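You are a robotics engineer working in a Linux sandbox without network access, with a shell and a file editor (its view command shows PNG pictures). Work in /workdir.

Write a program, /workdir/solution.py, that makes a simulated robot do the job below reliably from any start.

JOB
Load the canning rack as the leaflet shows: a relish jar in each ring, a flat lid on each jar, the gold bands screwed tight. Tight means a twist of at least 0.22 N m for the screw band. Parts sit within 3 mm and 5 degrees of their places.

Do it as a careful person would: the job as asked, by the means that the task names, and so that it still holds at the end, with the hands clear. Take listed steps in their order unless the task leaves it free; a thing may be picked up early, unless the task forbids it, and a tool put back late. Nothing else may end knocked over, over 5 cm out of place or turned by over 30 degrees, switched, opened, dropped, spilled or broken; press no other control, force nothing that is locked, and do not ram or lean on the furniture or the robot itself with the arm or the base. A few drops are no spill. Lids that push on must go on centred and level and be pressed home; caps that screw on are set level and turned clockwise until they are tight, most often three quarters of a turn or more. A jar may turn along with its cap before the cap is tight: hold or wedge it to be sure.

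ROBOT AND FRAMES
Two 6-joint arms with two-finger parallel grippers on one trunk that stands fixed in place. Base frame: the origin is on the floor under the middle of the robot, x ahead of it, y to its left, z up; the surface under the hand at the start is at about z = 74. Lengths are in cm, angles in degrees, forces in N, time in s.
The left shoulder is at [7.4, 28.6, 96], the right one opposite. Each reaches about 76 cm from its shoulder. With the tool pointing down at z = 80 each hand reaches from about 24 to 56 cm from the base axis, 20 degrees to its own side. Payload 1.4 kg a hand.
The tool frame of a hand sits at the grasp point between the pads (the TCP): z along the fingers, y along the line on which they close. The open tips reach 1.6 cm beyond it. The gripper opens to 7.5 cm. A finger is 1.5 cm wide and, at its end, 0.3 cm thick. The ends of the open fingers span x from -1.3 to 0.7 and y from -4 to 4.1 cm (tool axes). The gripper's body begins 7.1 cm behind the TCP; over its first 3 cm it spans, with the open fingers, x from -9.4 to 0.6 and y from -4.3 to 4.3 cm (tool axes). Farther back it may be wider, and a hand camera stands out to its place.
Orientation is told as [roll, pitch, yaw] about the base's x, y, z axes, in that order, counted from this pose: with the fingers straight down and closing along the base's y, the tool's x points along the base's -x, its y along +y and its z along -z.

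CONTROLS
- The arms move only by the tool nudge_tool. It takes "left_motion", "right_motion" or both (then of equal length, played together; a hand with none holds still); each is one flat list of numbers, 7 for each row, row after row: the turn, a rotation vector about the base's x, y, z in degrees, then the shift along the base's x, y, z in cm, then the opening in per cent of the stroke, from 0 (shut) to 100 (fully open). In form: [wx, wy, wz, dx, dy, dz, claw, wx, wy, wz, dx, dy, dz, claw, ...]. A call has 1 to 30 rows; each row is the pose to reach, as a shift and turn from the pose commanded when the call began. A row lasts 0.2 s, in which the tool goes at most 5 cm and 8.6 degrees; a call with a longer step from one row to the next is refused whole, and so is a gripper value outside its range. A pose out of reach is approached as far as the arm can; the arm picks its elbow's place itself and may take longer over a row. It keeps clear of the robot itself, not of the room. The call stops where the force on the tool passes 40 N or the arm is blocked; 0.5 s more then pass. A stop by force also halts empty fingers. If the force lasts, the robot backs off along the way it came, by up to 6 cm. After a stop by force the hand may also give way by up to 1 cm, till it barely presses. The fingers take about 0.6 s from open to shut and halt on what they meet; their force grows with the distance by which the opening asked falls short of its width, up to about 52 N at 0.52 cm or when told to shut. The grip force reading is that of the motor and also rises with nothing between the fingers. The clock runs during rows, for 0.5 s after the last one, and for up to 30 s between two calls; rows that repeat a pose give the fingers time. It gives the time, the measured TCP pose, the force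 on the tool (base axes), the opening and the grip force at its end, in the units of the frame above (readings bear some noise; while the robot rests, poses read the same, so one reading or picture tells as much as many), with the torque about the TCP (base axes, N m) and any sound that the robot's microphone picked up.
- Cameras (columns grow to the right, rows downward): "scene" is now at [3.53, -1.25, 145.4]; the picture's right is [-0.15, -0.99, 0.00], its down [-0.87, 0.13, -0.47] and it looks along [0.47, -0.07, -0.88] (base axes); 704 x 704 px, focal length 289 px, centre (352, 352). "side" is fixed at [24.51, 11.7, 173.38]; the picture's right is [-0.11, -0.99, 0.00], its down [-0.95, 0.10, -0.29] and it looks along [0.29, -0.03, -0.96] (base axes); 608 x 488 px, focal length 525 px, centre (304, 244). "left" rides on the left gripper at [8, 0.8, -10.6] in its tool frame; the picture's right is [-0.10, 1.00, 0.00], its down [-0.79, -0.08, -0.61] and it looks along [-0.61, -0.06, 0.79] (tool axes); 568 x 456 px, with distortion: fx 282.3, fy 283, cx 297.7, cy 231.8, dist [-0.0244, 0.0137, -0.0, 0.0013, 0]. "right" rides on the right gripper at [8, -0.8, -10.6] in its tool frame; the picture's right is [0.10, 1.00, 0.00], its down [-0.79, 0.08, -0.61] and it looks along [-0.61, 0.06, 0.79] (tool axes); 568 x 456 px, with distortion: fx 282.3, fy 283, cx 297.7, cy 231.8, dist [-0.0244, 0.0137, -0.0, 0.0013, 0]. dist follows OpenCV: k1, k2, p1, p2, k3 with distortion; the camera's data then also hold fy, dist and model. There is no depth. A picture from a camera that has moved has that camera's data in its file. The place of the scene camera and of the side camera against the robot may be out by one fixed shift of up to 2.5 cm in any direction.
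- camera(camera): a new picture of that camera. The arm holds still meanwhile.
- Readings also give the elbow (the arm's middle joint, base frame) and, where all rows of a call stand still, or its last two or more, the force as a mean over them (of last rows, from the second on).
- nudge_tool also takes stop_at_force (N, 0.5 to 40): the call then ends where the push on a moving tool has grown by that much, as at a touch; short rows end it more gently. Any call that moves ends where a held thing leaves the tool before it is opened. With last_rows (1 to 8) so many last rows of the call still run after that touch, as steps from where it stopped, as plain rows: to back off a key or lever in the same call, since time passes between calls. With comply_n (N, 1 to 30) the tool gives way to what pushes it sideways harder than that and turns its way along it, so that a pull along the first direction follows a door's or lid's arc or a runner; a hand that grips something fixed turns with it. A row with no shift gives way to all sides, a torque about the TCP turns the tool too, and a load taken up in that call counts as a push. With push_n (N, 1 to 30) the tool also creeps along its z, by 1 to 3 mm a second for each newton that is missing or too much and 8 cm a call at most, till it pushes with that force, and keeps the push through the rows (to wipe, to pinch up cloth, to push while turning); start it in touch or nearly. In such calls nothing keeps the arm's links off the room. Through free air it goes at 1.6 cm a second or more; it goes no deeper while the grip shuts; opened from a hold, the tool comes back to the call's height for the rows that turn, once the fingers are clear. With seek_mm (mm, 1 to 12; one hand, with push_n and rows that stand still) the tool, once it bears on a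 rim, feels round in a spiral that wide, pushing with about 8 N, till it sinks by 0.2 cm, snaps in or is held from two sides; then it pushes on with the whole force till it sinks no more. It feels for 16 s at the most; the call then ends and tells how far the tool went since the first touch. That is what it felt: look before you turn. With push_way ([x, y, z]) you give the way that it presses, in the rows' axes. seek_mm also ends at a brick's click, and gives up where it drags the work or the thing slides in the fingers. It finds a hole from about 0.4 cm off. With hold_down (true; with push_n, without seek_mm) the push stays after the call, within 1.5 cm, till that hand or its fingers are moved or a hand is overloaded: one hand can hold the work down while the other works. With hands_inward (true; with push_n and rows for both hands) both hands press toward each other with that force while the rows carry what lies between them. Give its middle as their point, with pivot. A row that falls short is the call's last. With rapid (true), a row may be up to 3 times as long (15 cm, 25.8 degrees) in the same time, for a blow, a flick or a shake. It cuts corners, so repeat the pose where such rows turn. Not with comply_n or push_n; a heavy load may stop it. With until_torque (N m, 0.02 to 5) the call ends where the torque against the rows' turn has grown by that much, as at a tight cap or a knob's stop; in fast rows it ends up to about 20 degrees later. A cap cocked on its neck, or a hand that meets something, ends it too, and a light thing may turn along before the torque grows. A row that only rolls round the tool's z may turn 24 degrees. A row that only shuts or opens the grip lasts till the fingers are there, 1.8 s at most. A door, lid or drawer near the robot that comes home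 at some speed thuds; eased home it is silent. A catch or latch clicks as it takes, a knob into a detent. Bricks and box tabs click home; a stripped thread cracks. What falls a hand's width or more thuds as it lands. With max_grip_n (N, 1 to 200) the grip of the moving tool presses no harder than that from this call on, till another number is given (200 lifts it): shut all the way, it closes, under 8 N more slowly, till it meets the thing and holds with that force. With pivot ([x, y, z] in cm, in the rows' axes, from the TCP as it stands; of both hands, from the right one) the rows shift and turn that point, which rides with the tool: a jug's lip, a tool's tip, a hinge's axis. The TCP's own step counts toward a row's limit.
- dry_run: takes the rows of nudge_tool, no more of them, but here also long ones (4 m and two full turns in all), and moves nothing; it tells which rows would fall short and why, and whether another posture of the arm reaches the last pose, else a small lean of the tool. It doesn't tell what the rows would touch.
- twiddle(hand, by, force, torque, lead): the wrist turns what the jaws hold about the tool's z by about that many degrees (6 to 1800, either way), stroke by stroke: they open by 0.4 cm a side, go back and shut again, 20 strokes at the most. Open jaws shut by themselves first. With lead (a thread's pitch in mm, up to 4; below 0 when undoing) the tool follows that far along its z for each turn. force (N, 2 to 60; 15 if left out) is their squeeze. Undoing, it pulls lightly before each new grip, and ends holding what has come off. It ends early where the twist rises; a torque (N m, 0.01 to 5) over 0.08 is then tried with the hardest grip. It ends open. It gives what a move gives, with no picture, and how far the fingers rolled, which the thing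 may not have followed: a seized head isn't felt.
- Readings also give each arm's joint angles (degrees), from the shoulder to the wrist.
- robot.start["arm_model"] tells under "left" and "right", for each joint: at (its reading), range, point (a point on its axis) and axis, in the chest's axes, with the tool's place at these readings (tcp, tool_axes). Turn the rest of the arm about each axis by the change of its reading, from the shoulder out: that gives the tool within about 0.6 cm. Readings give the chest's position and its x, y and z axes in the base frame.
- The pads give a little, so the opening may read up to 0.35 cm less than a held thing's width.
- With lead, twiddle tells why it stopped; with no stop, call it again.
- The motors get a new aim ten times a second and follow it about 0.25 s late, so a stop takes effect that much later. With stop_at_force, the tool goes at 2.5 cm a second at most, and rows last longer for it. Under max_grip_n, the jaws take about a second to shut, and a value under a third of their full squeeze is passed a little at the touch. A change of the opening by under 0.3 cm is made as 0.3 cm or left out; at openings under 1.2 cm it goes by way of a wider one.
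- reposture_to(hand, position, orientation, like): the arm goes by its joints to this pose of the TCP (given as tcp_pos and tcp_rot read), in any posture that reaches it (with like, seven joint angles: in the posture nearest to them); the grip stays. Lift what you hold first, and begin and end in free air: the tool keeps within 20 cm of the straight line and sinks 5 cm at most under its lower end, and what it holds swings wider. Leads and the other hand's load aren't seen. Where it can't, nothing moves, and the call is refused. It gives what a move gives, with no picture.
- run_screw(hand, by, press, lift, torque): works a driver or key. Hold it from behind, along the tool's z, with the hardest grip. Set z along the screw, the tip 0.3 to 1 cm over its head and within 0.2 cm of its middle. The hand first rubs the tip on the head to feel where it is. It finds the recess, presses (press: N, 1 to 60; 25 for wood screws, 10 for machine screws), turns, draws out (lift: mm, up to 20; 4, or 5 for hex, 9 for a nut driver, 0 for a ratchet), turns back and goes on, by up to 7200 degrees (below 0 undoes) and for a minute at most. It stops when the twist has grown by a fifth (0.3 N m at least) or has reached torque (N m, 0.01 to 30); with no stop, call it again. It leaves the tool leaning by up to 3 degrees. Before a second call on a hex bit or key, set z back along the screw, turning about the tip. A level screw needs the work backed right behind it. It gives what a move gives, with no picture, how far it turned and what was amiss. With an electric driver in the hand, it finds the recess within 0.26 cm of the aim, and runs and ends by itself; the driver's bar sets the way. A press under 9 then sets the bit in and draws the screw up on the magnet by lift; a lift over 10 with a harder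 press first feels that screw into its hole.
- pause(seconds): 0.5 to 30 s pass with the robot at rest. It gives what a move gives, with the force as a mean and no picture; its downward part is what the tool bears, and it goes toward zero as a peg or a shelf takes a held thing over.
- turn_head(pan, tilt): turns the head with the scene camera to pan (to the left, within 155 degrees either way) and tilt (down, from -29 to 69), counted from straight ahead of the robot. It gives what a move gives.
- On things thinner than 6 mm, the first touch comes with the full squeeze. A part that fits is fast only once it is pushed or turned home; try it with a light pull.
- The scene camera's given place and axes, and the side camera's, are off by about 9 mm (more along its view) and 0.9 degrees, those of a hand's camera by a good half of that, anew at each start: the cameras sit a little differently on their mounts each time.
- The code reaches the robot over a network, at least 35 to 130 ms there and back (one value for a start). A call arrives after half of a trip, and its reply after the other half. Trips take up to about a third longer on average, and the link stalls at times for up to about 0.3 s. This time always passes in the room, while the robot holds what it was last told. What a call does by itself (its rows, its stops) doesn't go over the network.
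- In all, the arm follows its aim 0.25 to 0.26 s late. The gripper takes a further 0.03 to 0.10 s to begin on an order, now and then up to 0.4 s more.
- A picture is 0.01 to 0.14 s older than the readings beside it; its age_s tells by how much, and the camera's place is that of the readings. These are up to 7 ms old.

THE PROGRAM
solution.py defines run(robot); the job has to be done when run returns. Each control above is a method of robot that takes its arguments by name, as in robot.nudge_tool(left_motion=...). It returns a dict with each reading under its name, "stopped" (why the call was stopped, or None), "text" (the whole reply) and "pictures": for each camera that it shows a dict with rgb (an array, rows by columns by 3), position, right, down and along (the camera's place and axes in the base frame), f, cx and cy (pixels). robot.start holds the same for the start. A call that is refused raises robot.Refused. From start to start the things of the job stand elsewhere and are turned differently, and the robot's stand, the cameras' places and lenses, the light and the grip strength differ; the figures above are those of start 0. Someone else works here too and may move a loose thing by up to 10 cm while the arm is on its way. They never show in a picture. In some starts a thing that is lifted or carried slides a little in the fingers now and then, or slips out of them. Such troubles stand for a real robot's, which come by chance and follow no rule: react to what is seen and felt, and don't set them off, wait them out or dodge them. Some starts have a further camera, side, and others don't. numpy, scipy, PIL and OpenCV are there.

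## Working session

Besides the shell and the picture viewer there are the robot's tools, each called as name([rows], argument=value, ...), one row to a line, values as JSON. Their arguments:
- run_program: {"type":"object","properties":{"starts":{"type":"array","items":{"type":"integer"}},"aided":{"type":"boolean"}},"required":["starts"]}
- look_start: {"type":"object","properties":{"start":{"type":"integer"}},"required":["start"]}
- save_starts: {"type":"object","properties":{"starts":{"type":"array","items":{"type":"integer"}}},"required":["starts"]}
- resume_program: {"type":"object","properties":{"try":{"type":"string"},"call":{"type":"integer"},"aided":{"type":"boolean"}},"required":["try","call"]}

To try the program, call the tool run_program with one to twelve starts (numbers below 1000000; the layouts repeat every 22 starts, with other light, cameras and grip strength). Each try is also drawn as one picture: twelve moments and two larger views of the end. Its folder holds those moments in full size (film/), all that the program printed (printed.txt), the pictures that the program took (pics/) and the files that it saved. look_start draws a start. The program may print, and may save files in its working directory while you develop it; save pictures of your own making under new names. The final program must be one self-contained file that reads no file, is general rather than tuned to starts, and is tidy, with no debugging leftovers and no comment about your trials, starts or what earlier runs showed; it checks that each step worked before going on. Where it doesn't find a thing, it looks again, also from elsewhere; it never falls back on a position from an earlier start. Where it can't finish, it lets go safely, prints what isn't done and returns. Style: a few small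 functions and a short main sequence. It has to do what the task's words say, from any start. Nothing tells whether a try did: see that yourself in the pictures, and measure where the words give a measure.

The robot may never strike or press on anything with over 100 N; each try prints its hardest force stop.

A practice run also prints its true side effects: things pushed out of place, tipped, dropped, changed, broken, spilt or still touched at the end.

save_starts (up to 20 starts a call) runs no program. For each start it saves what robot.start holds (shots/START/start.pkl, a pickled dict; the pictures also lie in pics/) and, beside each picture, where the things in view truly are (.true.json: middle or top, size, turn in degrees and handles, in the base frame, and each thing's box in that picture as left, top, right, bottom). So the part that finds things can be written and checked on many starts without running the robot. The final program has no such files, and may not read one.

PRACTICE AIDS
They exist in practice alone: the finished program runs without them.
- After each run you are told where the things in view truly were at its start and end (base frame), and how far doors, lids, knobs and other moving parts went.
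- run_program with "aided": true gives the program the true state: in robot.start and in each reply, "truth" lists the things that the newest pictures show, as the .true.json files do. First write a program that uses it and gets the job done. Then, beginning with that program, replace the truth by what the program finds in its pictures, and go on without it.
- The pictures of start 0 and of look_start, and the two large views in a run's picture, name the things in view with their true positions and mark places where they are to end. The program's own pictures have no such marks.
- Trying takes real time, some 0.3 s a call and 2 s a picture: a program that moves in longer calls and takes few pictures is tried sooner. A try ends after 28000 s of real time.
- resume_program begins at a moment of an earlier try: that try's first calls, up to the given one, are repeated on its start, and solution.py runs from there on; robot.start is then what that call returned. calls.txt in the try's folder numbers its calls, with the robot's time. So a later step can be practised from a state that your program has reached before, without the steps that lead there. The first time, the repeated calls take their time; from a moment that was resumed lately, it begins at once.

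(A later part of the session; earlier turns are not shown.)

View /workdir/runs/029_start47/film.png

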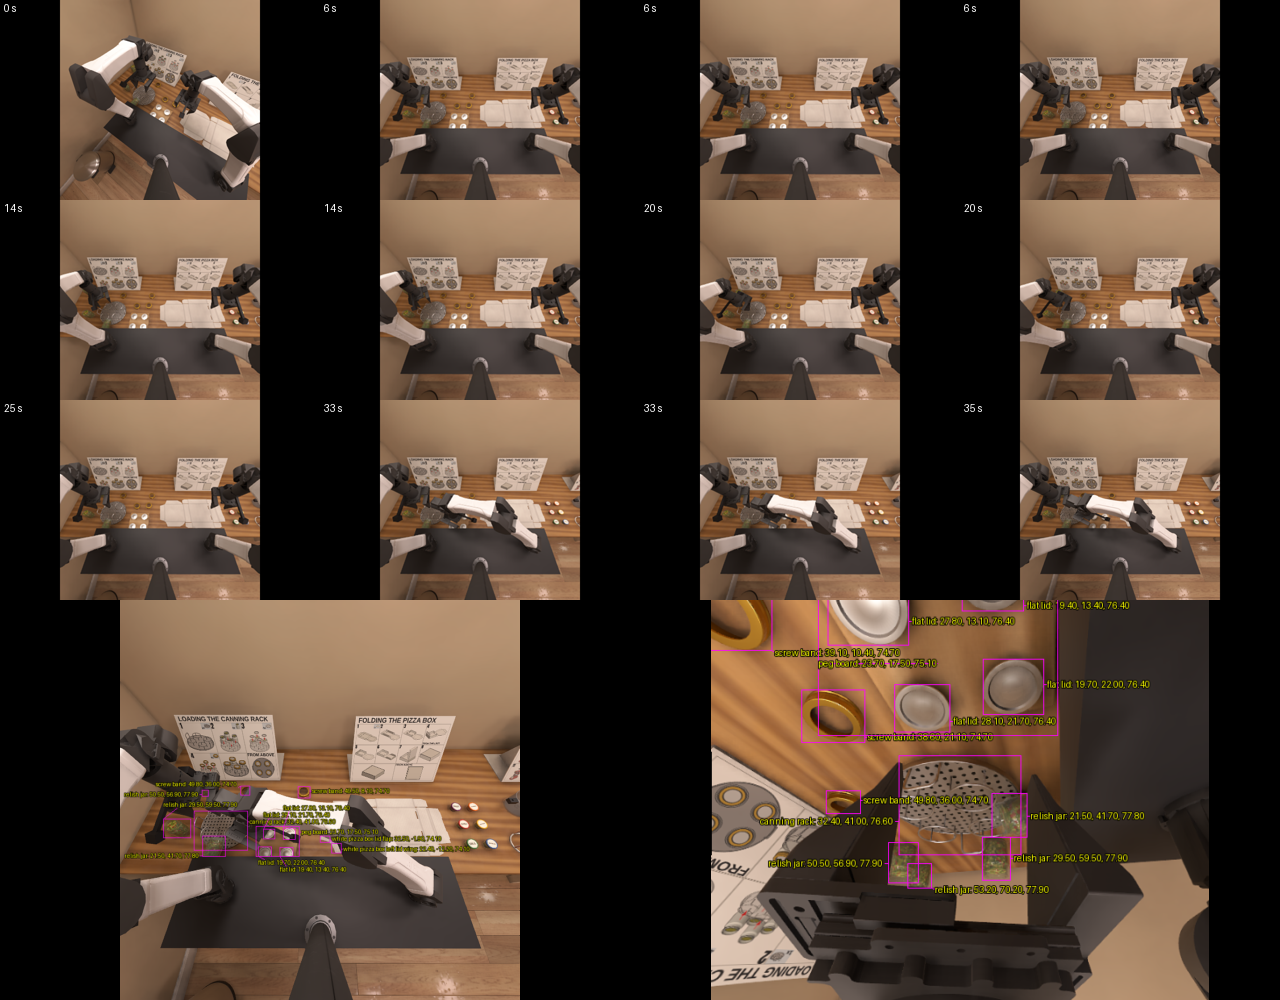

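```bash
cd /workdir; ls; wc -l src/*.py dev/dbg.py; cat src/a_core.py src/b_vision.py
```

```text
__pycache__
dev
out.txt
pics
runs
shots
solution.py
src
start0
view
  150 src/a_core.py
  152 src/b_vision.py
  103 src/c_rack.py
  184 src/d_arm.py
  112 src/e_bench.py
  181 src/f_plan.py
  503 src/g_skills.py
  112 dev/dbg.py
 1497 total
import collections
import copy
import functools
import itertools

import cv2
import numpy as np
from scipy.ndimage import distance_transform_edt, map_coordinates
from scipy.optimize import least_squares
from scipy.spatial import cKDTree
from scipy.spatial.transform import Rotation, Slerp

TABLE = 74.0
PLATE, PEG = TABLE + 0.8, TABLE + 2.2
DOT_PITCH = 1.4
JAR_WEIGHT = 2.5
RING = np.array([4.78, 4.78, 0])
KINDS = ("jar", "lid", "band")
SIZE = {"rack": (11, 0), "jar": (2.95, 7.8), "lid": (2.55, 0.3), "band": (2.9, 1.4)}
CELLS = np.moveaxis(np.mgrid[0:110, -75:90, TABLE:TABLE + 1][..., 0], 0, -1)
LEDGE = np.array([16.7, 85.4])
STIFFNESS = np.array([80, 80, 80, 10, 10, 10])
LIMITS = np.array([165, 78, 76, 110])
UP = np.array([0.0, 0.0, 1.0])
DOWN = np.diag([-1.0, 1.0, -1.0])
SIDE = {"left": 1, "right": -1}
MOUNT = {"left": ([8.0, 0.79, -10.68], [-28.46, -31.38, 91.76]),
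         "right": ([8.0, -0.79, -10.68], [-30.58, -27.72, 81.09])}
APEX = np.array([0.55, 3.9, 1.55])
ERROR_SCALE = np.array([1.5, 2.5, 2.5, 2.5, 2.5, 2.5, 3, 3, 3, 0.8, 0.8, 0.6, 0.6, 0.6, 0.6, 0.6, 0.6])


def rot(vector):
    return Rotation.from_rotvec(vector, degrees=True).as_matrix()


def rotvec(matrix):
    return Rotation.from_matrix(matrix).as_rotvec(degrees=True)


def spin(angle):
    return rot(np.multiply.outer(angle, UP))


def aim(heading, pitch):
    """Tool axes with the jaws closing level and the fingers leaning by pitch toward heading."""
    return spin(heading) @ rot([0, -pitch, 0]) @ DOWN


def heading_of(axes):
    return np.degrees(np.arctan2(-axes[0, 1], axes[1, 1]))


def wrap(angle, period=360):
    return (angle + period / 2) % period - period / 2


def span(a, b):
    """Level distance."""
    return np.linalg.norm((a - b)[..., :2], axis=-1)


def forward(side, joints, error=np.zeros(17)):
    """Tool poses for rows of joint angles; error holds joint offsets, sag, base lean and base shift."""
    a = np.atleast_2d(joints)
    lean = np.radians(np.cumsum(a[:, 1:4], axis=1) - [0, 13.76, 0])
    levers = np.cumsum((np.sin(lean) * [0.46, 0.44, 0.42])[:, ::-1], axis=1)[:, ::-1]
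    a = a + error[:6] + np.pad((levers - [0.7, 0.5, 0.1]) * error[6:9], ((0, 0), (1, 2)))
    axes = rot([error[9], error[10], 0])
    point = np.array([6, 30 * side, 96]) + error[11:14]
    x, y, z = np.eye(3)
    links = ((z, 0, [2, 0, 0]), (y, 0, [0, 0, 26.4]), (y, 90, [24.5, 0, 6]), (y, 90, [0, 0, -7.4]),
             (x, 0, [0, 0, 0]), (z, 0, [-4.4, 0, -16.63]))
    for angle, (axis, zero, link) in zip(a.T, links):
        axes = axes @ rot(np.outer(angle - zero, axis))
        point = point + axes @ link
    return point, axes @ DOWN


def inverse(side, point, axes):
    """Joint angles for tool poses, and how far (cm) the arm is from being fully stretched."""
    wrist = point + axes @ [-4.4, 0, -16.63] - [6, 30 * side, 96]
    swing = np.degrees(np.arctan2(wrist[..., 1], wrist[..., 0]))
    lean, tip, roll = Rotation.from_matrix(spin(-swing) @ axes @ DOWN).as_euler("YXZ").T
    x = np.hypot(wrist[..., 0], wrist[..., 1]) - 2 + 7.4 * np.sin(lean)
    z = wrist[..., 2] + 7.4 * np.cos(lean)
    bend = np.arccos(np.clip((x * x + z * z - 26.4 ** 2 - 25.224 ** 2) / (2 * 26.4 * 25.224), -1, 1))
    shoulder = np.degrees(np.arctan2(x, z) - np.arctan2(25.224 * np.sin(bend), 26.4 + 25.224 * np.cos(bend)))
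    elbow = np.degrees(bend) + 13.76
    joints = [swing, shoulder, elbow, np.degrees(lean) + 180 - shoulder - elbow, np.degrees(tip), np.degrees(roll)]
    return np.stack(joints, axis=-1), 51.624 - np.hypot(x, z)


class View:
    """A picture and the pose of its camera."""

    def __init__(self, picture):
        self.rgb = picture["rgb"].astype(np.float32)
        self.point = np.array(picture["position"], float)
        self.axes = Rotation.from_matrix(np.array([picture[k] for k in ("right", "down", "along")]).T).as_matrix()
        self.lens = np.array([[picture["f"], 0, picture["cx"]], [0, picture.get("fy", picture["f"]), picture["cy"]],
                              [0, 0, 1.0]])
        self.dist = np.array(picture.get("dist", np.zeros(5)), float)

    def logs(self):
        return np.log(cv2.GaussianBlur(self.rgb, (0, 0), 0.7) + 8).transpose(2, 0, 1)

    def marks(self):
        return colour_marks(self.logs)

    def edges(self):
        return edge_marks(self.logs)

    def project(self, points):
        local = (points - self.point) @ self.axes
        xy = local[..., :2] / np.maximum(local[..., 2:], np.linalg.norm(local, axis=-1, keepdims=True) / 8)
        r2 = np.minimum((xy ** 2).sum(-1, keepdims=True), 4)
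        k1, k2, _, p2, _ = self.dist
        xy = xy * (1 + k1 * r2 + k2 * r2 ** 2 + 2 * p2 * xy[..., :1]) + r2 * [p2, 0]
        return xy * np.diag(self.lens)[:2] + self.lens[:2, 2]

    def shows(self, points):
        pixels = self.project(points)
        return ((pixels > 0) & (pixels < self.rgb.shape[1::-1])).all(-1)

    def rays(self, pixels):
        xy = cv2.undistortPoints(np.reshape(pixels, (-1, 1, 2)).astype(float), self.lens, self.dist)[:, 0]
        return np.c_[xy, np.ones(len(xy))] @ self.axes.T

    def on_level(self, pixels, z):
        rays = self.rays(pixels)
        return self.point + rays * (z - self.point[2]) / np.minimum(rays[:, 2:], -1e-3)

    def sample(self, image, points):
        return lookup(image, self.project(points))


def lookup(image, pixels):
    """Image values at rows of pixels; NaN outside the picture."""
    uv = np.clip(pixels, -9, 9999).astype(np.float32).reshape(-1, pixels.shape[-2], 2)
    values = cv2.remap(image, uv[..., 0], uv[..., 1], cv2.INTER_LINEAR, borderValue=(np.nan,) * 4)
    return values.reshape(pixels.shape[:-1] + image.shape[2:])


def circle(count):
    angle = np.linspace(0, 2 * np.pi, count, endpoint=False)
    return np.c_[np.cos(angle), np.sin(angle), np.zeros(count)]


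# ---------------------------------------------------------------- finding the parts

# Stretches of each outline: where, radius, height, and whether the kind's colour lies inside (1) or outside (-1).
OUTLINES = {
    "jar": [("far", 2.16, 6.6, 1), ("sides", 2.61, (1.5, 5), 1), ("near", 2.6, 0.75, 0.4), ("far", 2.48, 7.8, 0),
            ("near", 2.16, 6.62, 0), ("near", 2.25, 7.77, 0), ("sides", 2.95, (0.5, 5.5), 0), ("near", 2.92, 0.2, 0)],
    "body": [("sides", 2.6, (0.8, 5.5), 1), ("near", 2.57, 0.77, 0.4), ("sides", 2.94, (0.5, 3), 0),
             ("sides", 2.95, (3, 5.6), 0), ("near", 2.2, 6.6, 0), ("near", 2.96, 5.64, 0), ("near", 2.92, 0.12, 0)],
    "lid": [("far", 2.56, 0.3, 1), ("near", 2.56, 0.2, 1), ("far", 2.09, 0.33, 0), ("far", 1.95, 0.14, 0)],
    "band": [("far", 2.83, 1.38, 1), ("near", 2.93, 0, 1), ("near", 2.1, 1.38, -1), ("far", 2.07, 1.38, 0),
             ("near", 2.88, 1.35, 0)],
    "rack": [("far", 10.95, 0, 1), ("near", 10.95, 0, 1)]}
COLOUR = {"jar": 0, "body": 0, "band": 1, "lid": 2, "rack": 2}
LEAST = {"jar": 0.38, "band": 0.33, "lid": 0.55, "rack": 0.42}
SHOWN = {"jar": 0.6, "band": 0.7, "lid": 0.7}
SHARP = {"jar": 0.25, "body": 0.25, "band": 0.35, "lid": 0.35}


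def colour_marks(logs):
    """Per pixel, how much it looks like relish, like gold and like bare metal or paper."""
    red, green, blue = logs
    bright = np.percentile(red, 90)
    lit = (red > bright - 0.7) & (red < 5.54)
    tint = green - 0.61 * red - 0.39 * blue
    tint -= np.median(tint[lit])
    warmth = red - blue - min(np.percentile((red - blue)[lit], 3), 0.25)
    gold = np.clip(tint / 0.22, 0, 1) * np.clip((red - green - 0.12) / 0.12, 0, 1)
    relish = np.clip(abs(tint) / 0.15, 0, 1) * np.clip(1 - 2 * gold * (warmth > 1), 0, 1)
    shine = cv2.morphologyEx(blue, cv2.MORPH_CLOSE, np.ones((5, 5))) - bright
    pale = np.clip((0.36 - warmth) / 0.2, 0, 1) * np.clip((shine + 0.9) / 0.35, 0, 1)
    return np.dstack([relish, gold, pale]).astype(np.float32)


def edge_marks(logs):
    """Per pixel, how much an edge stands out from its surroundings, with twice the angle of its normal."""
    tones = np.dstack([logs[1], 1.5 * (logs[0] - logs[2])])
    slopes = (cv2.Sobel(tones, -1, 1, 0) + 1j * cv2.Sobel(tones, -1, 0, 1)) / 8
    size = np.linalg.norm(slopes, axis=2) + 1e-6
    edges = (slopes ** 2).sum(2) / size / (0.4 * size + cv2.GaussianBlur(size, (0, 0), 2.5) + 0.012)
    return np.dstack([edges.real, edges.imag]).astype(np.float32)


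def astride(view, stretch, centres, reach):
    """Pixels just inside and just outside one stretch of an outline, stood at each centre."""
    part, radius, height, _ = stretch
    step, toward = np.linspace(-1, 1, 20), view.point - centres
    tangent = np.arccos(np.minimum(radius / span(view.point, centres), 0.9))[:, None]
    angle = {"near": 1.4 * step, "far": np.pi + 1.55 * step, "sides": tangent * np.sign(step)}[part]
    angle = np.arctan2(toward[:, 1:2], toward[:, :1]) + angle
    outward = np.stack([np.cos(angle), np.sin(angle), 0 * angle], axis=-1)
    points = centres[:, None] + outward * radius + UP * np.interp(abs(step), [0, 1], np.broadcast_to(height, 2))[:, None]
    normal = np.cross(UP if part == "sides" else np.cross(UP, outward), points - view.point)
    normal *= np.sign((normal * outward).sum(-1, keepdims=True)) / np.linalg.norm(normal, axis=-1, keepdims=True)
    return view.project(points - reach * normal), view.project(points + reach * normal)


def presence(view, kind, centres):
    """How fully the colour of a kind fills its outline and stops there."""
    colour, total = np.ascontiguousarray(view.marks[..., COLOUR[kind]]), 0
    for stretch in OUTLINES[kind]:
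        if stretch[3]:
            inner, outer = astride(view, stretch, centres, np.sign(stretch[3]) * (0.9 if kind == "rack" else 0.45))
            fill = lookup(colour, inner) - (1.7 if COLOUR[kind] == 2 else 1) * lookup(colour, outer)
            total += abs(stretch[3]) * np.nan_to_num(fill).mean(1)
    return total / sum(abs(stretch[3]) for stretch in OUTLINES[kind])


def match(view, kind, centres, blur=0):
    """How well the edges of the picture run along the outline of a kind."""
    edges, total = cv2.GaussianBlur(view.edges, (0, 0), blur) if blur else view.edges, 0
    for stretch in OUTLINES[kind]:
        inner, outer = astride(view, stretch, centres, 0.01)
        normal = (outer - inner) @ [1, 1j]
        total += np.nan_to_num((lookup(edges, inner / 2 + outer / 2) @ [1, -1j] * (normal / abs(normal)) ** 2).real).mean(1)
    return total / len(OUTLINES[kind])


def grid(centre, radius, step, axes=np.eye(3)):
    offsets = np.mgrid[-radius:radius + 1e-6:step, -radius:radius + 1e-6:step, 0:1].reshape(3, -1).T
    return centre + offsets[np.linalg.norm(offsets, axis=1) < radius + 1e-6] @ axes


def likeness(view, kind, centres):
    """A forgiving score for a kind standing at each centre."""
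    return match(view, kind, centres, 1.3) + 0.5 * presence(view, kind, centres)


def polish(view, kind, best, guess, spread):
    """Climbs from best to where the outline matches most sharply, without straying far from guess."""
    ray = (best - view.point) / np.linalg.norm(best - view.point)
    across = np.cross(ray, UP) / np.linalg.norm(ray[:2])
    steps = np.mgrid[-2:3, -2:3, -2:3].reshape(3, -1).T @ [3 * ray, across, np.cross(ray, across)]
    for step, blur in ((0.08, 1), (0.05, 0.7), (0.03, 0), (0.02, 0)):
        centres = best + steps * step
        scores = match(view, kind, centres, blur) - 0.01 * (((centres - guess) / spread) ** 2).sum(1)
        weights = np.exp((scores - scores.max()) / 0.005)
        best = weights @ centres / weights.sum()
    return best, scores.max()


def fit(view, kind, guess, radius, doubt=0.3):
    """The foot of a part within radius of guess, whose height is in doubt by so much, and how clearly it shows."""
    centres, found = grid(guess, radius, 0.15), []
    scores = likeness(view, kind, centres)
    for _ in range(4):
        best = centres[np.argmax(scores)]
        scores[span(centres, best) < 0.35] = -1
        found.append(polish(view, kind, best, guess, [radius, radius, doubt]))
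    return max(found, key=lambda pair: pair[1])


def blank(view, foot, radius, height):
    """Takes the pixels of an upright cylinder out of the view's marks."""
    outline = view.project(foot + np.vstack([circle(16) * radius + UP * z for z in (0, height)]))
    for marks in (view.marks, view.edges):
        cv2.fillConvexPoly(marks, cv2.convexHull(outline.astype(np.int32)), (0, 0, 0))


def spot(view, kind, centres, count):
    """Up to count places where a kind shows, clearest first; each is blanked once it is found."""
    found, centres, judge = [], centres[view.shows(centres)], likeness if kind == "lid" else presence
    while len(found) < count and len(centres):
        scores = np.concatenate([judge(view, kind, some) for some in np.array_split(centres, len(centres) // 4000 + 1)])
        if scores.max() < LEAST[kind]:
            break
        best = centres[np.argmax(scores)]
        found.append(best if kind == "rack" else fit(view, kind, best, 0.8, 0.03)[0])
        blank(view, best, SIZE[kind][0], min(SIZE[kind][1], 6))
        centres = centres[(scores > LEAST[kind] / 2) & (span(centres, best) > 4.5)]
    return found


def read_table(view, centre):
    """Cells of the table that show wood, paper, and paper that stands up; the rack at centre tells what white is."""
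    red, _, blue = np.log(cv2.GaussianBlur(view.rgb, (0, 0), 1) + 8).transpose(2, 0, 1)
    warmth = view.sample(red - blue, CELLS) - np.percentile(view.sample(red - blue, grid(centre, 9, 0.5)), 30)
    away = span(CELLS, centre)
    brown = warmth > 0.78 * np.nanpercentile(warmth[abs(away - 15) < 2], 70)
    white = (warmth < 0.23) & (view.sample(red, CELLS) > np.percentile(red, 90) - 0.8)
    white &= (away > 13) & (CELLS[..., 0] > LEDGE[0] + 4)
    wood, paper, standing = np.zeros((3, *away.shape), np.uint8)
    for mask in (brown, white):
        solid = cv2.morphologyEx(mask.astype(np.uint8), cv2.MORPH_OPEN, np.ones((3, 3)))
        for contour in cv2.findContours(solid, cv2.RETR_EXTERNAL, cv2.CHAIN_APPROX_NONE)[0]:
            if cv2.contourArea(contour) > 300:
                upright = mask is white and CELLS[contour[:, 0, 1], 0, 0].max() > 85
                cv2.fillPoly(standing if upright else paper if mask is white else wood, [contour], 1)
                if upright:
                    cv2.fillConvexPoly(standing, cv2.convexHull(contour), 1)
    return wood > 0, paper + standing > 0, standing > 0
```

```bash
cd /workdir; cat src/d_arm.py src/e_bench.py
```

```text
# ---------------------------------------------------------------- the arms

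class Trouble(Exception):
    """A step did not go as planned."""


def chain(corners, gap):
    """Points at most gap apart along a polyline."""
    corners = np.array(corners, float)
    return np.vstack([np.linspace(a, b, int(np.linalg.norm(b - a) / gap) + 1, endpoint=False)
                      for a, b in zip(corners, corners[1:])] + [corners[-1:]])


@functools.lru_cache
def hand_balls(claw):
    """Balls (x, y, z, radius) in the tool's frame that outline the hand."""
    x, z = chain([(0.7, -6.6), (0.65, 1.5), (-0.4, 1.5), (-1.5, 0), (-3, -2), (-4.3, -3.3), (-8.6, -5), (-8.6, -6.6)], 1).T
    inner = np.full_like(x, claw * 0.0375)
    fingers = [np.c_[x, side * y, z, 0 * x] for side in (1, -1) for y in (inner, inner + np.interp(z, [-6, 1.5], [2, 0.3]))]
    body = chain([(x, y, -7.8, 0.7) for x, y in ((-0.1, 3.6), (-8.7, 3.6), (-8.7, -3.6), (-0.1, -3.6), (-0.1, 3.6))], 1.5)
    wrist = chain([(-4.4, 0, -10.5, 3), (-4.4, 0, -16.6, 4), (-4.4, 0, -24, 4)], 3)
    return np.vstack([*fingers, body, wrist, chain([(-1.5, 0, -12.2, 0.9), (7, 0, -11.8, 0.9)], 1.5), [(8.8, 0, -11.7, 1.9)]])


class Arm:
    """One arm, addressed in true poses: its readings are corrected by a model fitted to its camera's views."""

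    def __init__(self, robot, name):
        self.robot, self.name, self.side = robot, name, SIDE[name]
        self.shoulder = np.array([6.0, 30 * self.side, 96])
        self.error, self.mount = np.zeros(17), np.array(MOUNT[name][0])
        self.claw, self.load, self.sightings = 100, None, []
        self.take(robot.start)
        self.sent, self.goal, self.trim = self.read, self.pose, np.zeros(6)

    def take(self, reply):
        axes = Rotation.from_euler("xyz", reply[self.name + "_tcp_rot"], degrees=True).as_matrix() @ DOWN
        self.read = np.array(reply[self.name + "_tcp_pos"]), axes
        self.width = reply[self.name + "_grip_width"]
        self.twist = reply[self.name + "_moment"][2]
        self.reply = reply

    @property
    def pose(self):
        return self.to_true(*self.read)

    def bearing(self, point):
        return np.degrees(np.arctan2(point[..., 1] - self.shoulder[1], point[..., 0] - self.shoulder[0]))

    def to_true(self, point, axes):
        joints, _ = inverse(self.side, point, axes)
        (plain,), (plain_axes,) = forward(self.side, joints)
        (true,), (true_axes,) = forward(self.side, joints, self.error)
        return true + point - plain, true_axes @ plain_axes.T @ axes

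    def to_read(self, point, axes):
        read, read_axes = point, axes
        for _ in range(4):
            true, true_axes = self.to_true(read, read_axes)
            read, read_axes = read + point - true, axes @ true_axes.T @ read_axes
        return read, read_axes

    def pressing(self, point, axes, force):
        """The pose to command so that the soft joints hold the tool at this pose and press it down with force."""
        joints, _ = inverse(self.side, point, axes)
        points, turned = forward(self.side, joints + np.vstack([np.zeros(6), np.eye(6) * 0.01]))
        torques = force * (points[0, 2] - points[1:, 2]) / 100 / np.radians(0.01)
        (bent,), (bent_axes,) = forward(self.side, joints + np.degrees(torques / STIFFNESS))
        return point + bent - points[0], bent_axes @ turned[0].T @ axes

    def look(self):
        view = View(self.robot.camera(camera=self.name)["pictures"][self.name])
        axes = view.axes @ rot(MOUNT[self.name][1]).T
        view.read = view.point - axes @ MOUNT[self.name][0], axes
        return self.locate(view)

    def locate(self, view):
        view.tool = point, axes = self.to_true(*view.read)
        view.point = point + axes @ self.mount
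        view.axes = axes @ rot(self.error[14:]) @ rot(MOUNT[self.name][1])
        return view

    def find_mount(self, views):
        """Places the camera on the hand from where the open fingertips appear."""
        view = self.locate(views[0])
        rays = view.rays(finger_apexes(np.max([v.rgb[..., 0] for v in views], axis=0))) @ view.tool[1]
        rays /= np.linalg.norm(rays[:, ::2], axis=1, keepdims=True)
        self.mount = APEX * [1, 0, 1] - rays.mean(0) * 2 * APEX[1] / (rays[1, 1] - rays[0, 1])

    def send(self, poses, **options):
        """Plays read poses as rows."""
        for first in range(0, len(poses), 30):
            point, axes = self.sent
            rows = [[*rotvec(a @ axes.T), *(p - point), self.claw] for p, a in poses[first:first + 30]]
            self.take(self.robot.nudge_tool(**{self.name + "_motion": np.ravel(rows).tolist()}, **options))
            self.sent = poses[first + len(rows) - 1]
            short = "out of reach" in self.reply["text"] and np.linalg.norm(self.read[0] - self.sent[0]) > 2.5
            if self.reply["stopped"] or short:
                self.sent, self.goal, self.trim = self.read, self.pose, np.zeros(6)
                raise Trouble(f"the {self.name} arm stopped: {self.reply['stopped'] or 'out of reach'}")

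    def follow(self, path, speed=10, rest=1, press=0):
        """An eased move through true poses at about speed cm/s."""
        self.goal = path[-1]
        press -= JAR_WEIGHT if self.load and self.load[0] == "jar" else 0
        path = [self.to_read(*pose) for pose in path]
        path = [self.sent] + [self.pressing(p + self.trim[:3], rot(self.trim[3:]) @ a, press) for p, a in path]
        points, turns = np.array([p for p, _ in path]), Rotation.from_matrix([a for _, a in path])
        times = np.maximum(np.linalg.norm(np.diff(points, axis=0), axis=1) / speed, (turns[1:] * turns[:-1].inv()).magnitude() / 0.68)
        times = np.r_[0, np.cumsum(times + 1e-4)]
        steps = np.minimum(np.arange(1, 400) / 3, 1)
        count = np.searchsorted([np.minimum(steps[:n], steps[:n][::-1]).sum() for n in range(400)], times[-1] / 0.2)
        shares = np.cumsum(np.minimum(steps[:count], steps[:count][::-1]))
        moments = np.r_[shares / shares[-1], [1] * rest] * times[-1]
        rows = np.array([np.interp(moments, times, column) for column in points.T]).T
        turns = Slerp(times, turns)(moments).as_matrix()
        outward = (rows - self.shoulder) / np.linalg.norm(rows - self.shoulder, axis=1, keepdims=True)
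        self.send(list(zip(rows + outward * np.minimum(inverse(self.side, rows, turns)[1] - 0.25, 0)[:, None], turns)))

    def move(self, point, axes=None, **options):
        self.follow([(point, self.goal[1] if axes is None else axes)], **options)

    def rise(self, height, **options):
        self.move(self.goal[0] + UP * height, **options)

    def relax(self):
        """Stops pushing toward a goal that the hand has not reached."""
        self.trim = np.zeros(6)
        self.move(*self.pose)

    def hop(self):
        """Goes up in one step, which also frees a hand that has come too near the robot's ledge."""
        self.send([(self.sent[0] + UP * 4, self.sent[1])] * 3)
        self.goal = self.pose

    def jaws(self, claw, force=200):
        self.claw = claw
        self.send([self.sent] * (2 if claw else 5), max_grip_n=force)

    def settle(self, within=0.06):
        """Takes out what friction and load leave between the goal and the readings."""
        target, target_axes = self.to_read(*self.goal)
        for _ in range(4):
            miss = np.r_[target - self.read[0], rotvec(target_axes @ self.read[1].T)]
            if np.linalg.norm(miss[:3]) < within and np.linalg.norm(miss[3:]) < 10 * within:
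                break
            if np.linalg.norm(self.trim[:3] + miss[:3]) > 3:
                raise Trouble(f"something holds the {self.name} hand back")
            self.trim += 0.8 * miss
            self.send([(self.sent[0] + 0.8 * miss[:3], rot(0.8 * miss[3:]) @ self.sent[1])] * 2)

    def reaches(self, points, axes):
        """How many cm the arm has to spare at these poses, also from the robot's ledge; below zero where it falls short."""
        joints, _ = inverse(self.side, points, axes)
        plain, plain_axes = forward(self.side, joints)
        true, true_axes = forward(self.side, joints, self.error)
        points, axes, balls = points + plain - true, plain_axes @ true_axes.transpose(0, 2, 1) @ axes, hand_balls(90)
        joints, slack = inverse(self.side, points, axes)
        ledge = ((points[:, None] + balls[:, :3] @ axes.transpose(0, 2, 1))[..., ::2] - LEDGE).max(2) - balls[:, 3]
        return np.min([slack - 0.3, (LIMITS - abs(joints[:, 2:])).min(1) / 4, 1.5 * ledge.min(1)], axis=0)


def calibrate(arms, centre):
    """Fits the errors of the arms to their sightings of the rack; returns its centre, its turn and each misfit."""
    def misfits(values):
        rows = []
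        for arm, error in zip(arms, values[3:].reshape(-1, 17) * ERROR_SCALE):
            reads, read_axes, places, frames = map(np.array, zip(*arm.sightings))
            points, axes = forward(arm.side, inverse(arm.side, reads, read_axes)[0], error)
            racks = axes @ rot(error[14:]) @ rot(MOUNT[arm.name][1]) @ frames.transpose(0, 2, 1)
            middles = points + axes @ arm.mount - np.einsum("nij,nj->ni", racks, places)
            turns = rotvec(spin(-values[2]) @ racks)
            rows.append(np.c_[(middles - [*values[:2], PLATE]) / 0.08, turns / 0.2])
        return np.vstack(rows)

    _, axes, _, frame = arms[0].sightings[0]
    start = np.r_[centre[:2], heading_of(axes @ rot(MOUNT[arms[0].name][1]) @ frame.T), np.zeros(17 * len(arms))]
    values = least_squares(lambda v: np.r_[misfits(v).ravel(), v[3:]], start, loss="soft_l1", f_scale=2).x
    for arm, error in zip(arms, values[3:].reshape(-1, 17) * ERROR_SCALE):
        arm.error = error
        arm.goal = arm.to_true(*arm.sent)
    return np.array([*values[:2], PLATE]), values[2], np.linalg.norm(misfits(values), axis=1)


# ---------------------------------------------------------------- what stands where

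def depth_in_hull(points):
    """For each cell of the table, how far it lies inside the hull of the points; below zero outside."""
    hull = np.zeros(CELLS.shape[:2], np.uint8)
    cv2.fillConvexPoly(hull, cv2.convexHull(np.round(points - CELLS[0, 0])[:, 1::-1].astype(np.int32)), 1)
    return distance_transform_edt(hull) - distance_transform_edt(hull == 0)


class Bench:
    """The rack, how far each ring has got (0 empty to 4 tight), the loose parts and the room for the hands."""

    def __init__(self, view, centre, yaw=0.0):
        self.centre, self.yaw, self.home = centre, yaw, (centre, yaw)
        self.held = [0, 0, 0, 0]
        self.loose = {kind: [] for kind in KINDS}
        self.pegs, self.ghosts, self.seen = [], [], list(centre + circle(12) * 9)
        self.wood, self.paper, self.standing = read_table(view, centre)
        self.map_room()

    def ring(self, index):
        return self.centre + spin(self.yaw + 90 * index) @ RING

    def handle(self, end):
        return self.centre + spin(self.yaw + end) @ [11.25, 0, 0]

    def moved(self, centre, yaw):
        other = copy.copy(self)
        other.centre, other.yaw = centre, yaw
        return other

    def about(self):
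        return sum(self.loose.values(), self.pegs)

    def wanted(self, kind):
        return sum(stage <= KINDS.index(kind) for stage in self.held)

    def sight(self, view):
        """Takes the rack's pose from a hand's picture, if that shows enough of the plate."""
        seen = sight_rack(view, self.centre, self.yaw)
        if seen:
            frame = view.axes @ seen[1].T
            self.centre, self.yaw = view.point - frame @ seen[0], heading_of(frame)
        return seen

    def map_room(self):
        """For each cell, how much free table lies round it, and how much room a hand has above it."""
        self.seen += self.about()
        wood, robot = list(CELLS[self.wood]), [(x, y, 0) for x in (0, 32) for y in (42, -42)]
        self.table = np.minimum(depth_in_hull(self.seen + wood), distance_transform_edt(~self.paper) - 20 * self.paper)
        self.room = np.minimum(np.maximum(depth_in_hull(wood + robot) - 1.2, 5.3 + depth_in_hull(self.seen + robot)),
                               distance_transform_edt(~self.standing))

    def posts(self, skip=None):
        """Upright cylinders (x, y, radius, top) around all that stands about, but for the part at skip."""
        parts = [(*foot[:2], SIZE[kind][0], foot[2] + SIZE[kind][1]) for kind in KINDS for foot in self.loose[kind]]
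        parts += [(*self.ring(i)[:2], 2.95, PLATE + 7.7 + 0.15 * stage) for i, stage in enumerate(self.held) if stage]
        parts = [part for part in parts if skip is None or np.hypot(*(skip[:2] - part[:2])) > 2]
        handles = [self.handle(end) + spin(self.yaw) @ (0, y, 0) for end in (0, 180) for y in (-1.8, -0.6, 0.6, 1.8)]
        return np.array(parts + [(*self.centre[:2], 11, PLATE + 0.2)]
                        + [(*self.ring(i)[:2], 3.5, PLATE + 2.9) for i in range(4)]
                        + [(*point[:2], 0.7, PLATE + 4.5) for point in handles]
                        + [(*peg[:2], *size) for peg in self.pegs + self.loose["lid"] if peg[2] > PEG - 1
                           for size in ((5, TABLE + 1.3), (1.5, PEG))])

    def gaps(self, points, axes, balls, skip=None):
        """For each pose and ball: its distance beside and above each post, and its distance to the room's bounds."""
        centres = points[:, None] + balls[:, :3] @ np.swapaxes(axes, -1, -2)
        x, y, radius, top = self.posts(skip).T
        beside = np.hypot(centres[..., :1] - x, centres[..., 1:2] - y) - radius
        room = map_coordinates(self.room, np.moveaxis(centres - CELLS[0, 0], -1, 0)[:2], order=1)
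        return beside, centres[..., 2:] - top, np.minimum(room, np.where(balls[:, 3], centres[..., 2] - TABLE, 9))

    def clearance(self, points, axes, claw, skip=None):
        """How far the hand stays from everything at each pose."""
        balls = hand_balls(claw)
        beside, above, room = self.gaps(points, axes, balls, skip)
        gap = np.where((beside > 0) & (above > 0), np.hypot(beside, above), np.maximum(beside, above)).min(-1)
        return (np.minimum(gap, room) - balls[:, 3]).min(1)

    def nearest_free(self, arm, point, axes):
        """The place nearest to point, on its level, that the hand can take with these axes."""
        points = grid(point, 36, 1.5)
        points = points[arm.reaches(points, np.broadcast_to(axes, (len(points), 3, 3))) > 1.5]
        for place in points[np.argsort(np.linalg.norm(points - point, axis=1))]:
            if self.clearance(place[None], axes, 100)[0] > 1.2:
                return place
        raise Trouble("no room for the hand")


def travel(arm, bench, point, axes, **options):
    """Takes the hand to a pose: up, across no higher than needed to clear everything, and down."""
    start, start_axes = arm.goal
    headings = [arm.bearing(p) + wrap(heading_of(a @ DOWN) - arm.bearing(p)) for p, a in (arm.goal, (point, axes))]
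    shares = np.linspace(0, 1, int(max(np.linalg.norm(point - start) / 1.5, abs(headings[1] - headings[0]) / 8)) + 2)
    leans = Rotation.from_matrix([spin(-headings[0]) @ start_axes, spin(-headings[1]) @ axes])
    turns = spin(np.interp(shares, [0, 1], headings)) @ Slerp([0, 1], leans)(shares).as_matrix()
    points = start + np.outer(shares, point - start)
    balls = hand_balls(arm.claw or 80)
    if arm.load:
        kind, foot, plan = arm.load
        balls = np.vstack([balls, np.c_[foot + circle(12) * SIZE[kind][0] @ aim(0, plan.pitch), np.zeros(12)]])
    beside, above, _ = bench.gaps(points, turns, balls)
    ledge = (points[:, None] + balls[:, :3] @ turns.transpose(0, 2, 1))[..., ::2] - LEDGE
    beside, above = np.dstack([beside, ledge[..., 0]]), np.dstack([above, ledge[..., 1]])
    lifts = np.where(beside < balls[:, 3:] + 1.5, balls[:, 3:] + 2.2 - above, 0).max((1, 2))
    apart = np.maximum(abs(np.subtract.outer(*[np.arange(len(shares))] * 2)) - 1, 0)
    points[:, 2] = np.maximum(points[:, 2], np.where(lifts > 0, points[:, 2] + lifts - 1.5 * apart, 0).max(1))
    arm.trim = np.zeros(6)
    arm.follow([*zip(points, turns), (point, axes)], **{"speed": 10 if arm.load else 18, **options})
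```

```bash
cd /workdir; cat src/f_plan.py
```

```text
# ---------------------------------------------------------------- choosing grips

Grip = collections.namedtuple("Grip", "pad height claw force width")
Plan = collections.namedtuple("Plan", "cost arm grip pitch heading")
BODY = Grip((-0.2, 0, 0.7), 4.7, 100, 200, 5.82)
NECK = Grip((-0.2, 0, 1.3), 7.15, 96, 200, 5.3)
LID = Grip((0.25, 0, 1.25), 0.15, 84, 16, 5.05)
RIM = Grip((0.1, 0, 1.0), 0.1, 94, 16, 5.25)
BAND = Grip((0.2, 0, 1.1), 0.8, 94, 36, 5.7)
HOLD = Grip((-0.3, 0, 1.45), 4.7, 94, 28, 5.82)
TURN = Grip((-0.2, 0, 1.3), 1.0, 92, 200, 5.7)
HANDLE = Grip((-0.6, 0, -0.2), 4.3, 45, 200, 0.3)
GRIPS = {"jar": (BODY, NECK), "lid": (LID,), "band": (BAND,)}
SEAT = {"jar": 0, "lid": 7.65, "band": 6.7}
PITCHES = np.array([0, 4, 8, 14, 20, 25, 30, 35, 40, 45, 49, 53, 58, 63, 68, 72, 75])
SWINGS = np.arange(-100, 101, 10)
FACING_PITCHES = ((54, 51), (58, 46), (58, 54), (63, 40))
PARK = np.array([25.0, 34, 101])
STAND_OFF, TWEAK = 4.5, 6


def hand_at(foot, grip, axes):
    return foot + UP * grip.height - axes @ grip.pad


def hidden(camera, foot):
    """Whether the robot's ledge hides a part from a camera."""
    share = (LEDGE[0] - camera[..., 0]) / np.maximum(foot[0] - 2.5 - camera[..., 0], 0.1)
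    return (share > 0) & (camera[..., 2] + share * (foot[2] - camera[..., 2]) < LEDGE[1])


def efforts(arm, bench, foot, grip, headings, pitch, drop=0):
    """For each heading, how awkward it is to hold a part there; infinite where the hand cannot."""
    axes = aim(headings, pitch)
    points = hand_at(foot, grip, axes)
    before = points - axes[..., 2] * STAND_OFF
    spare = np.min([arm.reaches(stop, axes) for stop in [points, before] + [points + UP * drop] * (drop > 0)], axis=0)
    spare[span(points - 10 * axes[..., 2], PARK * [1, -arm.side, 1]) < 18] = 0
    gap = np.zeros(len(points))
    if spare.max() > 0:
        gap[spare > 0] = bench.clearance(points[spare > 0], axes[spare > 0], grip.claw, foot)
    cost = 0.012 * abs(wrap(headings - arm.bearing(foot))) + 0.05 * abs(pitch - 20) + 2 * hidden(before + axes @ arm.mount, foot)
    return np.where(gap > 0.3, cost + 5 * np.maximum(1.5 - gap, 0) + 0.7 * np.maximum(2.5 - spare, 0), np.inf)


def ways_to_hold(arms, bench, foot, grips):
    """The easiest heading for each arm, grip and pitch that can hold a part at foot."""
    plans = {}
    for arm, grip, pitch in itertools.product(arms, grips, PITCHES):
        costs = efforts(arm, bench, foot, grip, arm.bearing(foot) + SWINGS, pitch) + 4 * (grip is NECK)
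        if np.isfinite(costs.min()):
            plans[arm, grip, pitch] = Plan(costs.min(), arm, grip, pitch, arm.bearing(foot) + SWINGS[np.argmin(costs)])
    return plans


def stroke(arm, bench, foot, pitch):
    """The headings, clockwise, of the longest stroke by which this arm can turn about the top of a jar."""
    headings = arm.bearing(foot) + np.arange(90, -91, -5)
    costs = efforts(arm, bench, foot, BAND, headings, pitch)
    runs = [[heading for heading, _ in run] for good, run in
            itertools.groupby(zip(headings, costs), lambda pair: np.isfinite(pair[1])) if good]
    return max(runs, key=len, default=[])


def hover(kind, pitch):
    """How high a part is held over its place for the camera to see both."""
    return 5 if kind == "jar" else np.interp(pitch, [0, 20, 35], [11, 7, 5])


def ways_to_seat(arms, bench, kind, ring):
    """For each arm and pitch, how to bring a part to a ring; lids and bands come at the start of a stroke."""
    foot, grip, plans = bench.ring(ring) + UP * SEAT[kind], GRIPS[kind][0], {}
    for arm, pitch in itertools.product(arms, PITCHES[PITCHES <= 45]):
        headings = arm.bearing(foot) + SWINGS if kind == "jar" else np.array(stroke(arm, bench, foot, pitch))
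        if len(headings) > 6:
            costs = efforts(arm, bench, foot, grip, headings, pitch, hover(kind, pitch))
            costs += 0 if kind == "jar" else 500 / (headings - headings[-1] + 1)
            if np.isfinite(costs.min()):
                plans[arm, grip, pitch] = Plan(costs.min(), arm, grip, pitch, headings[np.argmin(costs)])
    return plans


def cheapest(plans):
    return min(plans, key=lambda plan: plan.cost, default=Plan(np.inf, *[None] * 4))


def easiest_pair(picks, seats):
    """The cost, pick and seating of the easiest way that keeps one grip for both."""
    pairs = [(picks[key].cost + seats[key].cost, picks[key], seats[key]) for key in picks if key in seats]
    return min(pairs, key=lambda pair: pair[0], default=(np.inf, cheapest(picks.values()), None))


def next_move(arms, bench, kind):
    """A loose part, how to pick it up and the ring it is for, hardest ring first."""
    picks = [ways_to_hold(arms, bench, foot, GRIPS[kind]) for foot in bench.loose[kind]]
    seats = {ring: ways_to_seat(arms, bench, kind, ring) for ring in range(4) if bench.held[ring] == KINDS.index(kind)}
    for ring in sorted(seats, key=lambda ring: -cheapest(seats[ring].values()).cost):
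        pairs = [easiest_pair(plans, seats[ring]) for plans in picks]
        index = np.argmin([pair[0] for pair in pairs])
        if pairs[index][2]:
            return index, pairs[index][1], ring
    index = np.argmin([cheapest(plans.values()).cost for plans in picks])
    if not picks[index]:
        raise Trouble(f"no hand can get at a {kind}")
    return index, cheapest(picks[index].values()), ring


def plan_for(arm, bench, kind, foot, ring):
    """How this arm picks a part up and seats it; no seating if the part has to be brought nearer first."""
    picks = ways_to_hold([arm], bench, foot, GRIPS[kind])
    if not picks:
        raise Trouble(f"the {arm.name} hand cannot get at the {kind}")
    return easiest_pair(picks, ways_to_seat([arm], bench, kind, ring))[1:]


def free_spot(bench, kind, pick):
    """A clear place on the table, within easy reach, where the hand can set down what it holds, and its heading."""
    spots = CELLS[::3, ::3][bench.table[::3, ::3] > 6]
    posts = bench.posts()
    spots = spots[(span(spots[:, None], posts[:, :3]) - posts[:, 2]).min(1) > SIZE[kind][0] + 1.5]
    spots = spots[span(spots, pick.arm.goal[0]) < 30]
    ways = []
    for spot in spots:
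        headings = pick.arm.bearing(spot) + SWINGS[5:-5]
        costs = efforts(pick.arm, bench, spot, pick.grip, headings, pick.pitch)
        away = abs(span(spot, pick.arm.shoulder) - 52) + 0.3 * span(spot, pick.arm.goal[0])
        ways.append((costs.min() + 0.3 * away, spot, headings[np.argmin(costs)]))
    cost, spot, heading = min(ways, key=lambda way: way[0], default=(np.inf, None, None))
    if np.isinf(cost):
        raise Trouble(f"no free place for the {kind}")
    return spot, heading


def way_to_tighten(arms, bench, ring):
    """How one hand can hold a jar while the other, facing it, turns the band: a plan for each."""
    foot, ways = bench.ring(ring), []
    for (holder, turner), (low, high) in itertools.product((arms, arms[::-1]), FACING_PITCHES):
        headings = -90 * holder.side + np.arange(-72, 73, 6)
        costs = efforts(holder, bench, foot, HOLD, headings, low) + np.max(
            [efforts(turner, bench, foot + UP * SEAT["band"], TURN, headings + 180 + turn, high) for turn in (TWEAK, -TWEAK)], 0)
        best = np.argmin(costs)
        ways.append((Plan(costs[best], holder, HOLD, low, headings[best]), Plan(0, turner, TURN, high, headings[best] + 180)))
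    return min(ways, key=lambda way: way[0].cost)


def place_to_tighten(arms, bench, ring):
    """The nearest pose of the rack at which both hands get at this ring with ease."""
    spots = CELLS[::2, ::2][(bench.table[::2, ::2] > 11) | (span(CELLS[::2, ::2], bench.centre) < 1.5)]
    spots = [spot + UP * (PLATE - TABLE) for spot in spots if all(span(spot, part) > 16.5 for part in bench.about())]
    moves = itertools.product(spots, range(-165, 181, 15))
    for spot, turn in sorted(moves, key=lambda move: span(move[0], bench.centre) + 0.1 * abs(move[1])):
        moved = bench.moved(spot, bench.yaw + turn)
        near, far = sorted(span(moved.ring(ring), arm.shoulder) for arm in arms)
        if near + far < 117 and far < 68 and way_to_tighten(arms, moved, ring)[0].cost < 8:
            return spot, moved.yaw
    raise Trouble("no place where both hands reach the jar")


def route_to(bench, centre, yaw):
    """The bench at each step of sliding the rack to a pose, round what stands about."""
    turn = wrap(yaw - bench.yaw)
    shares = np.linspace(0, 1, int(max(span(centre, bench.centre) / 2, abs(turn) / 8)) + 2)
    points = bench.centre + np.outer(shares, centre - bench.centre) * [1, 1, 0]
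    for part in bench.about() * 8:
        points[1:-1] += (points[1:-1] - part) * [1, 1, 0] * np.maximum(17 / span(points[1:-1], part) - 1, 0)[:, None]
    return [bench.moved(point, bench.yaw + share * turn) for point, share in zip(points, shares)]


def way_to_slide(arms, route):
    """The grip on a handle that takes the rack farthest along a route: its plan, the handle and the stretch done."""
    ways = []
    for arm, end, facing, pitch in itertools.product(arms, (0, 180), (90, 270), (0, 10, 20, 33)):
        costs = [efforts(arm, stop, stop.handle(end), HANDLE, np.array([stop.yaw + end + facing]), pitch)[0] for stop in route]
        steps = np.argmax(np.r_[np.isinf(costs), True])
        if steps > 1:
            ways.append((Plan(max(costs[:steps]) - 10 * steps, arm, HANDLE, pitch, route[0].yaw + end + facing), end, route[:steps]))
    if not ways:
        raise Trouble("no hand can slide the rack")
    return min(ways, key=lambda way: way[0].cost)
```

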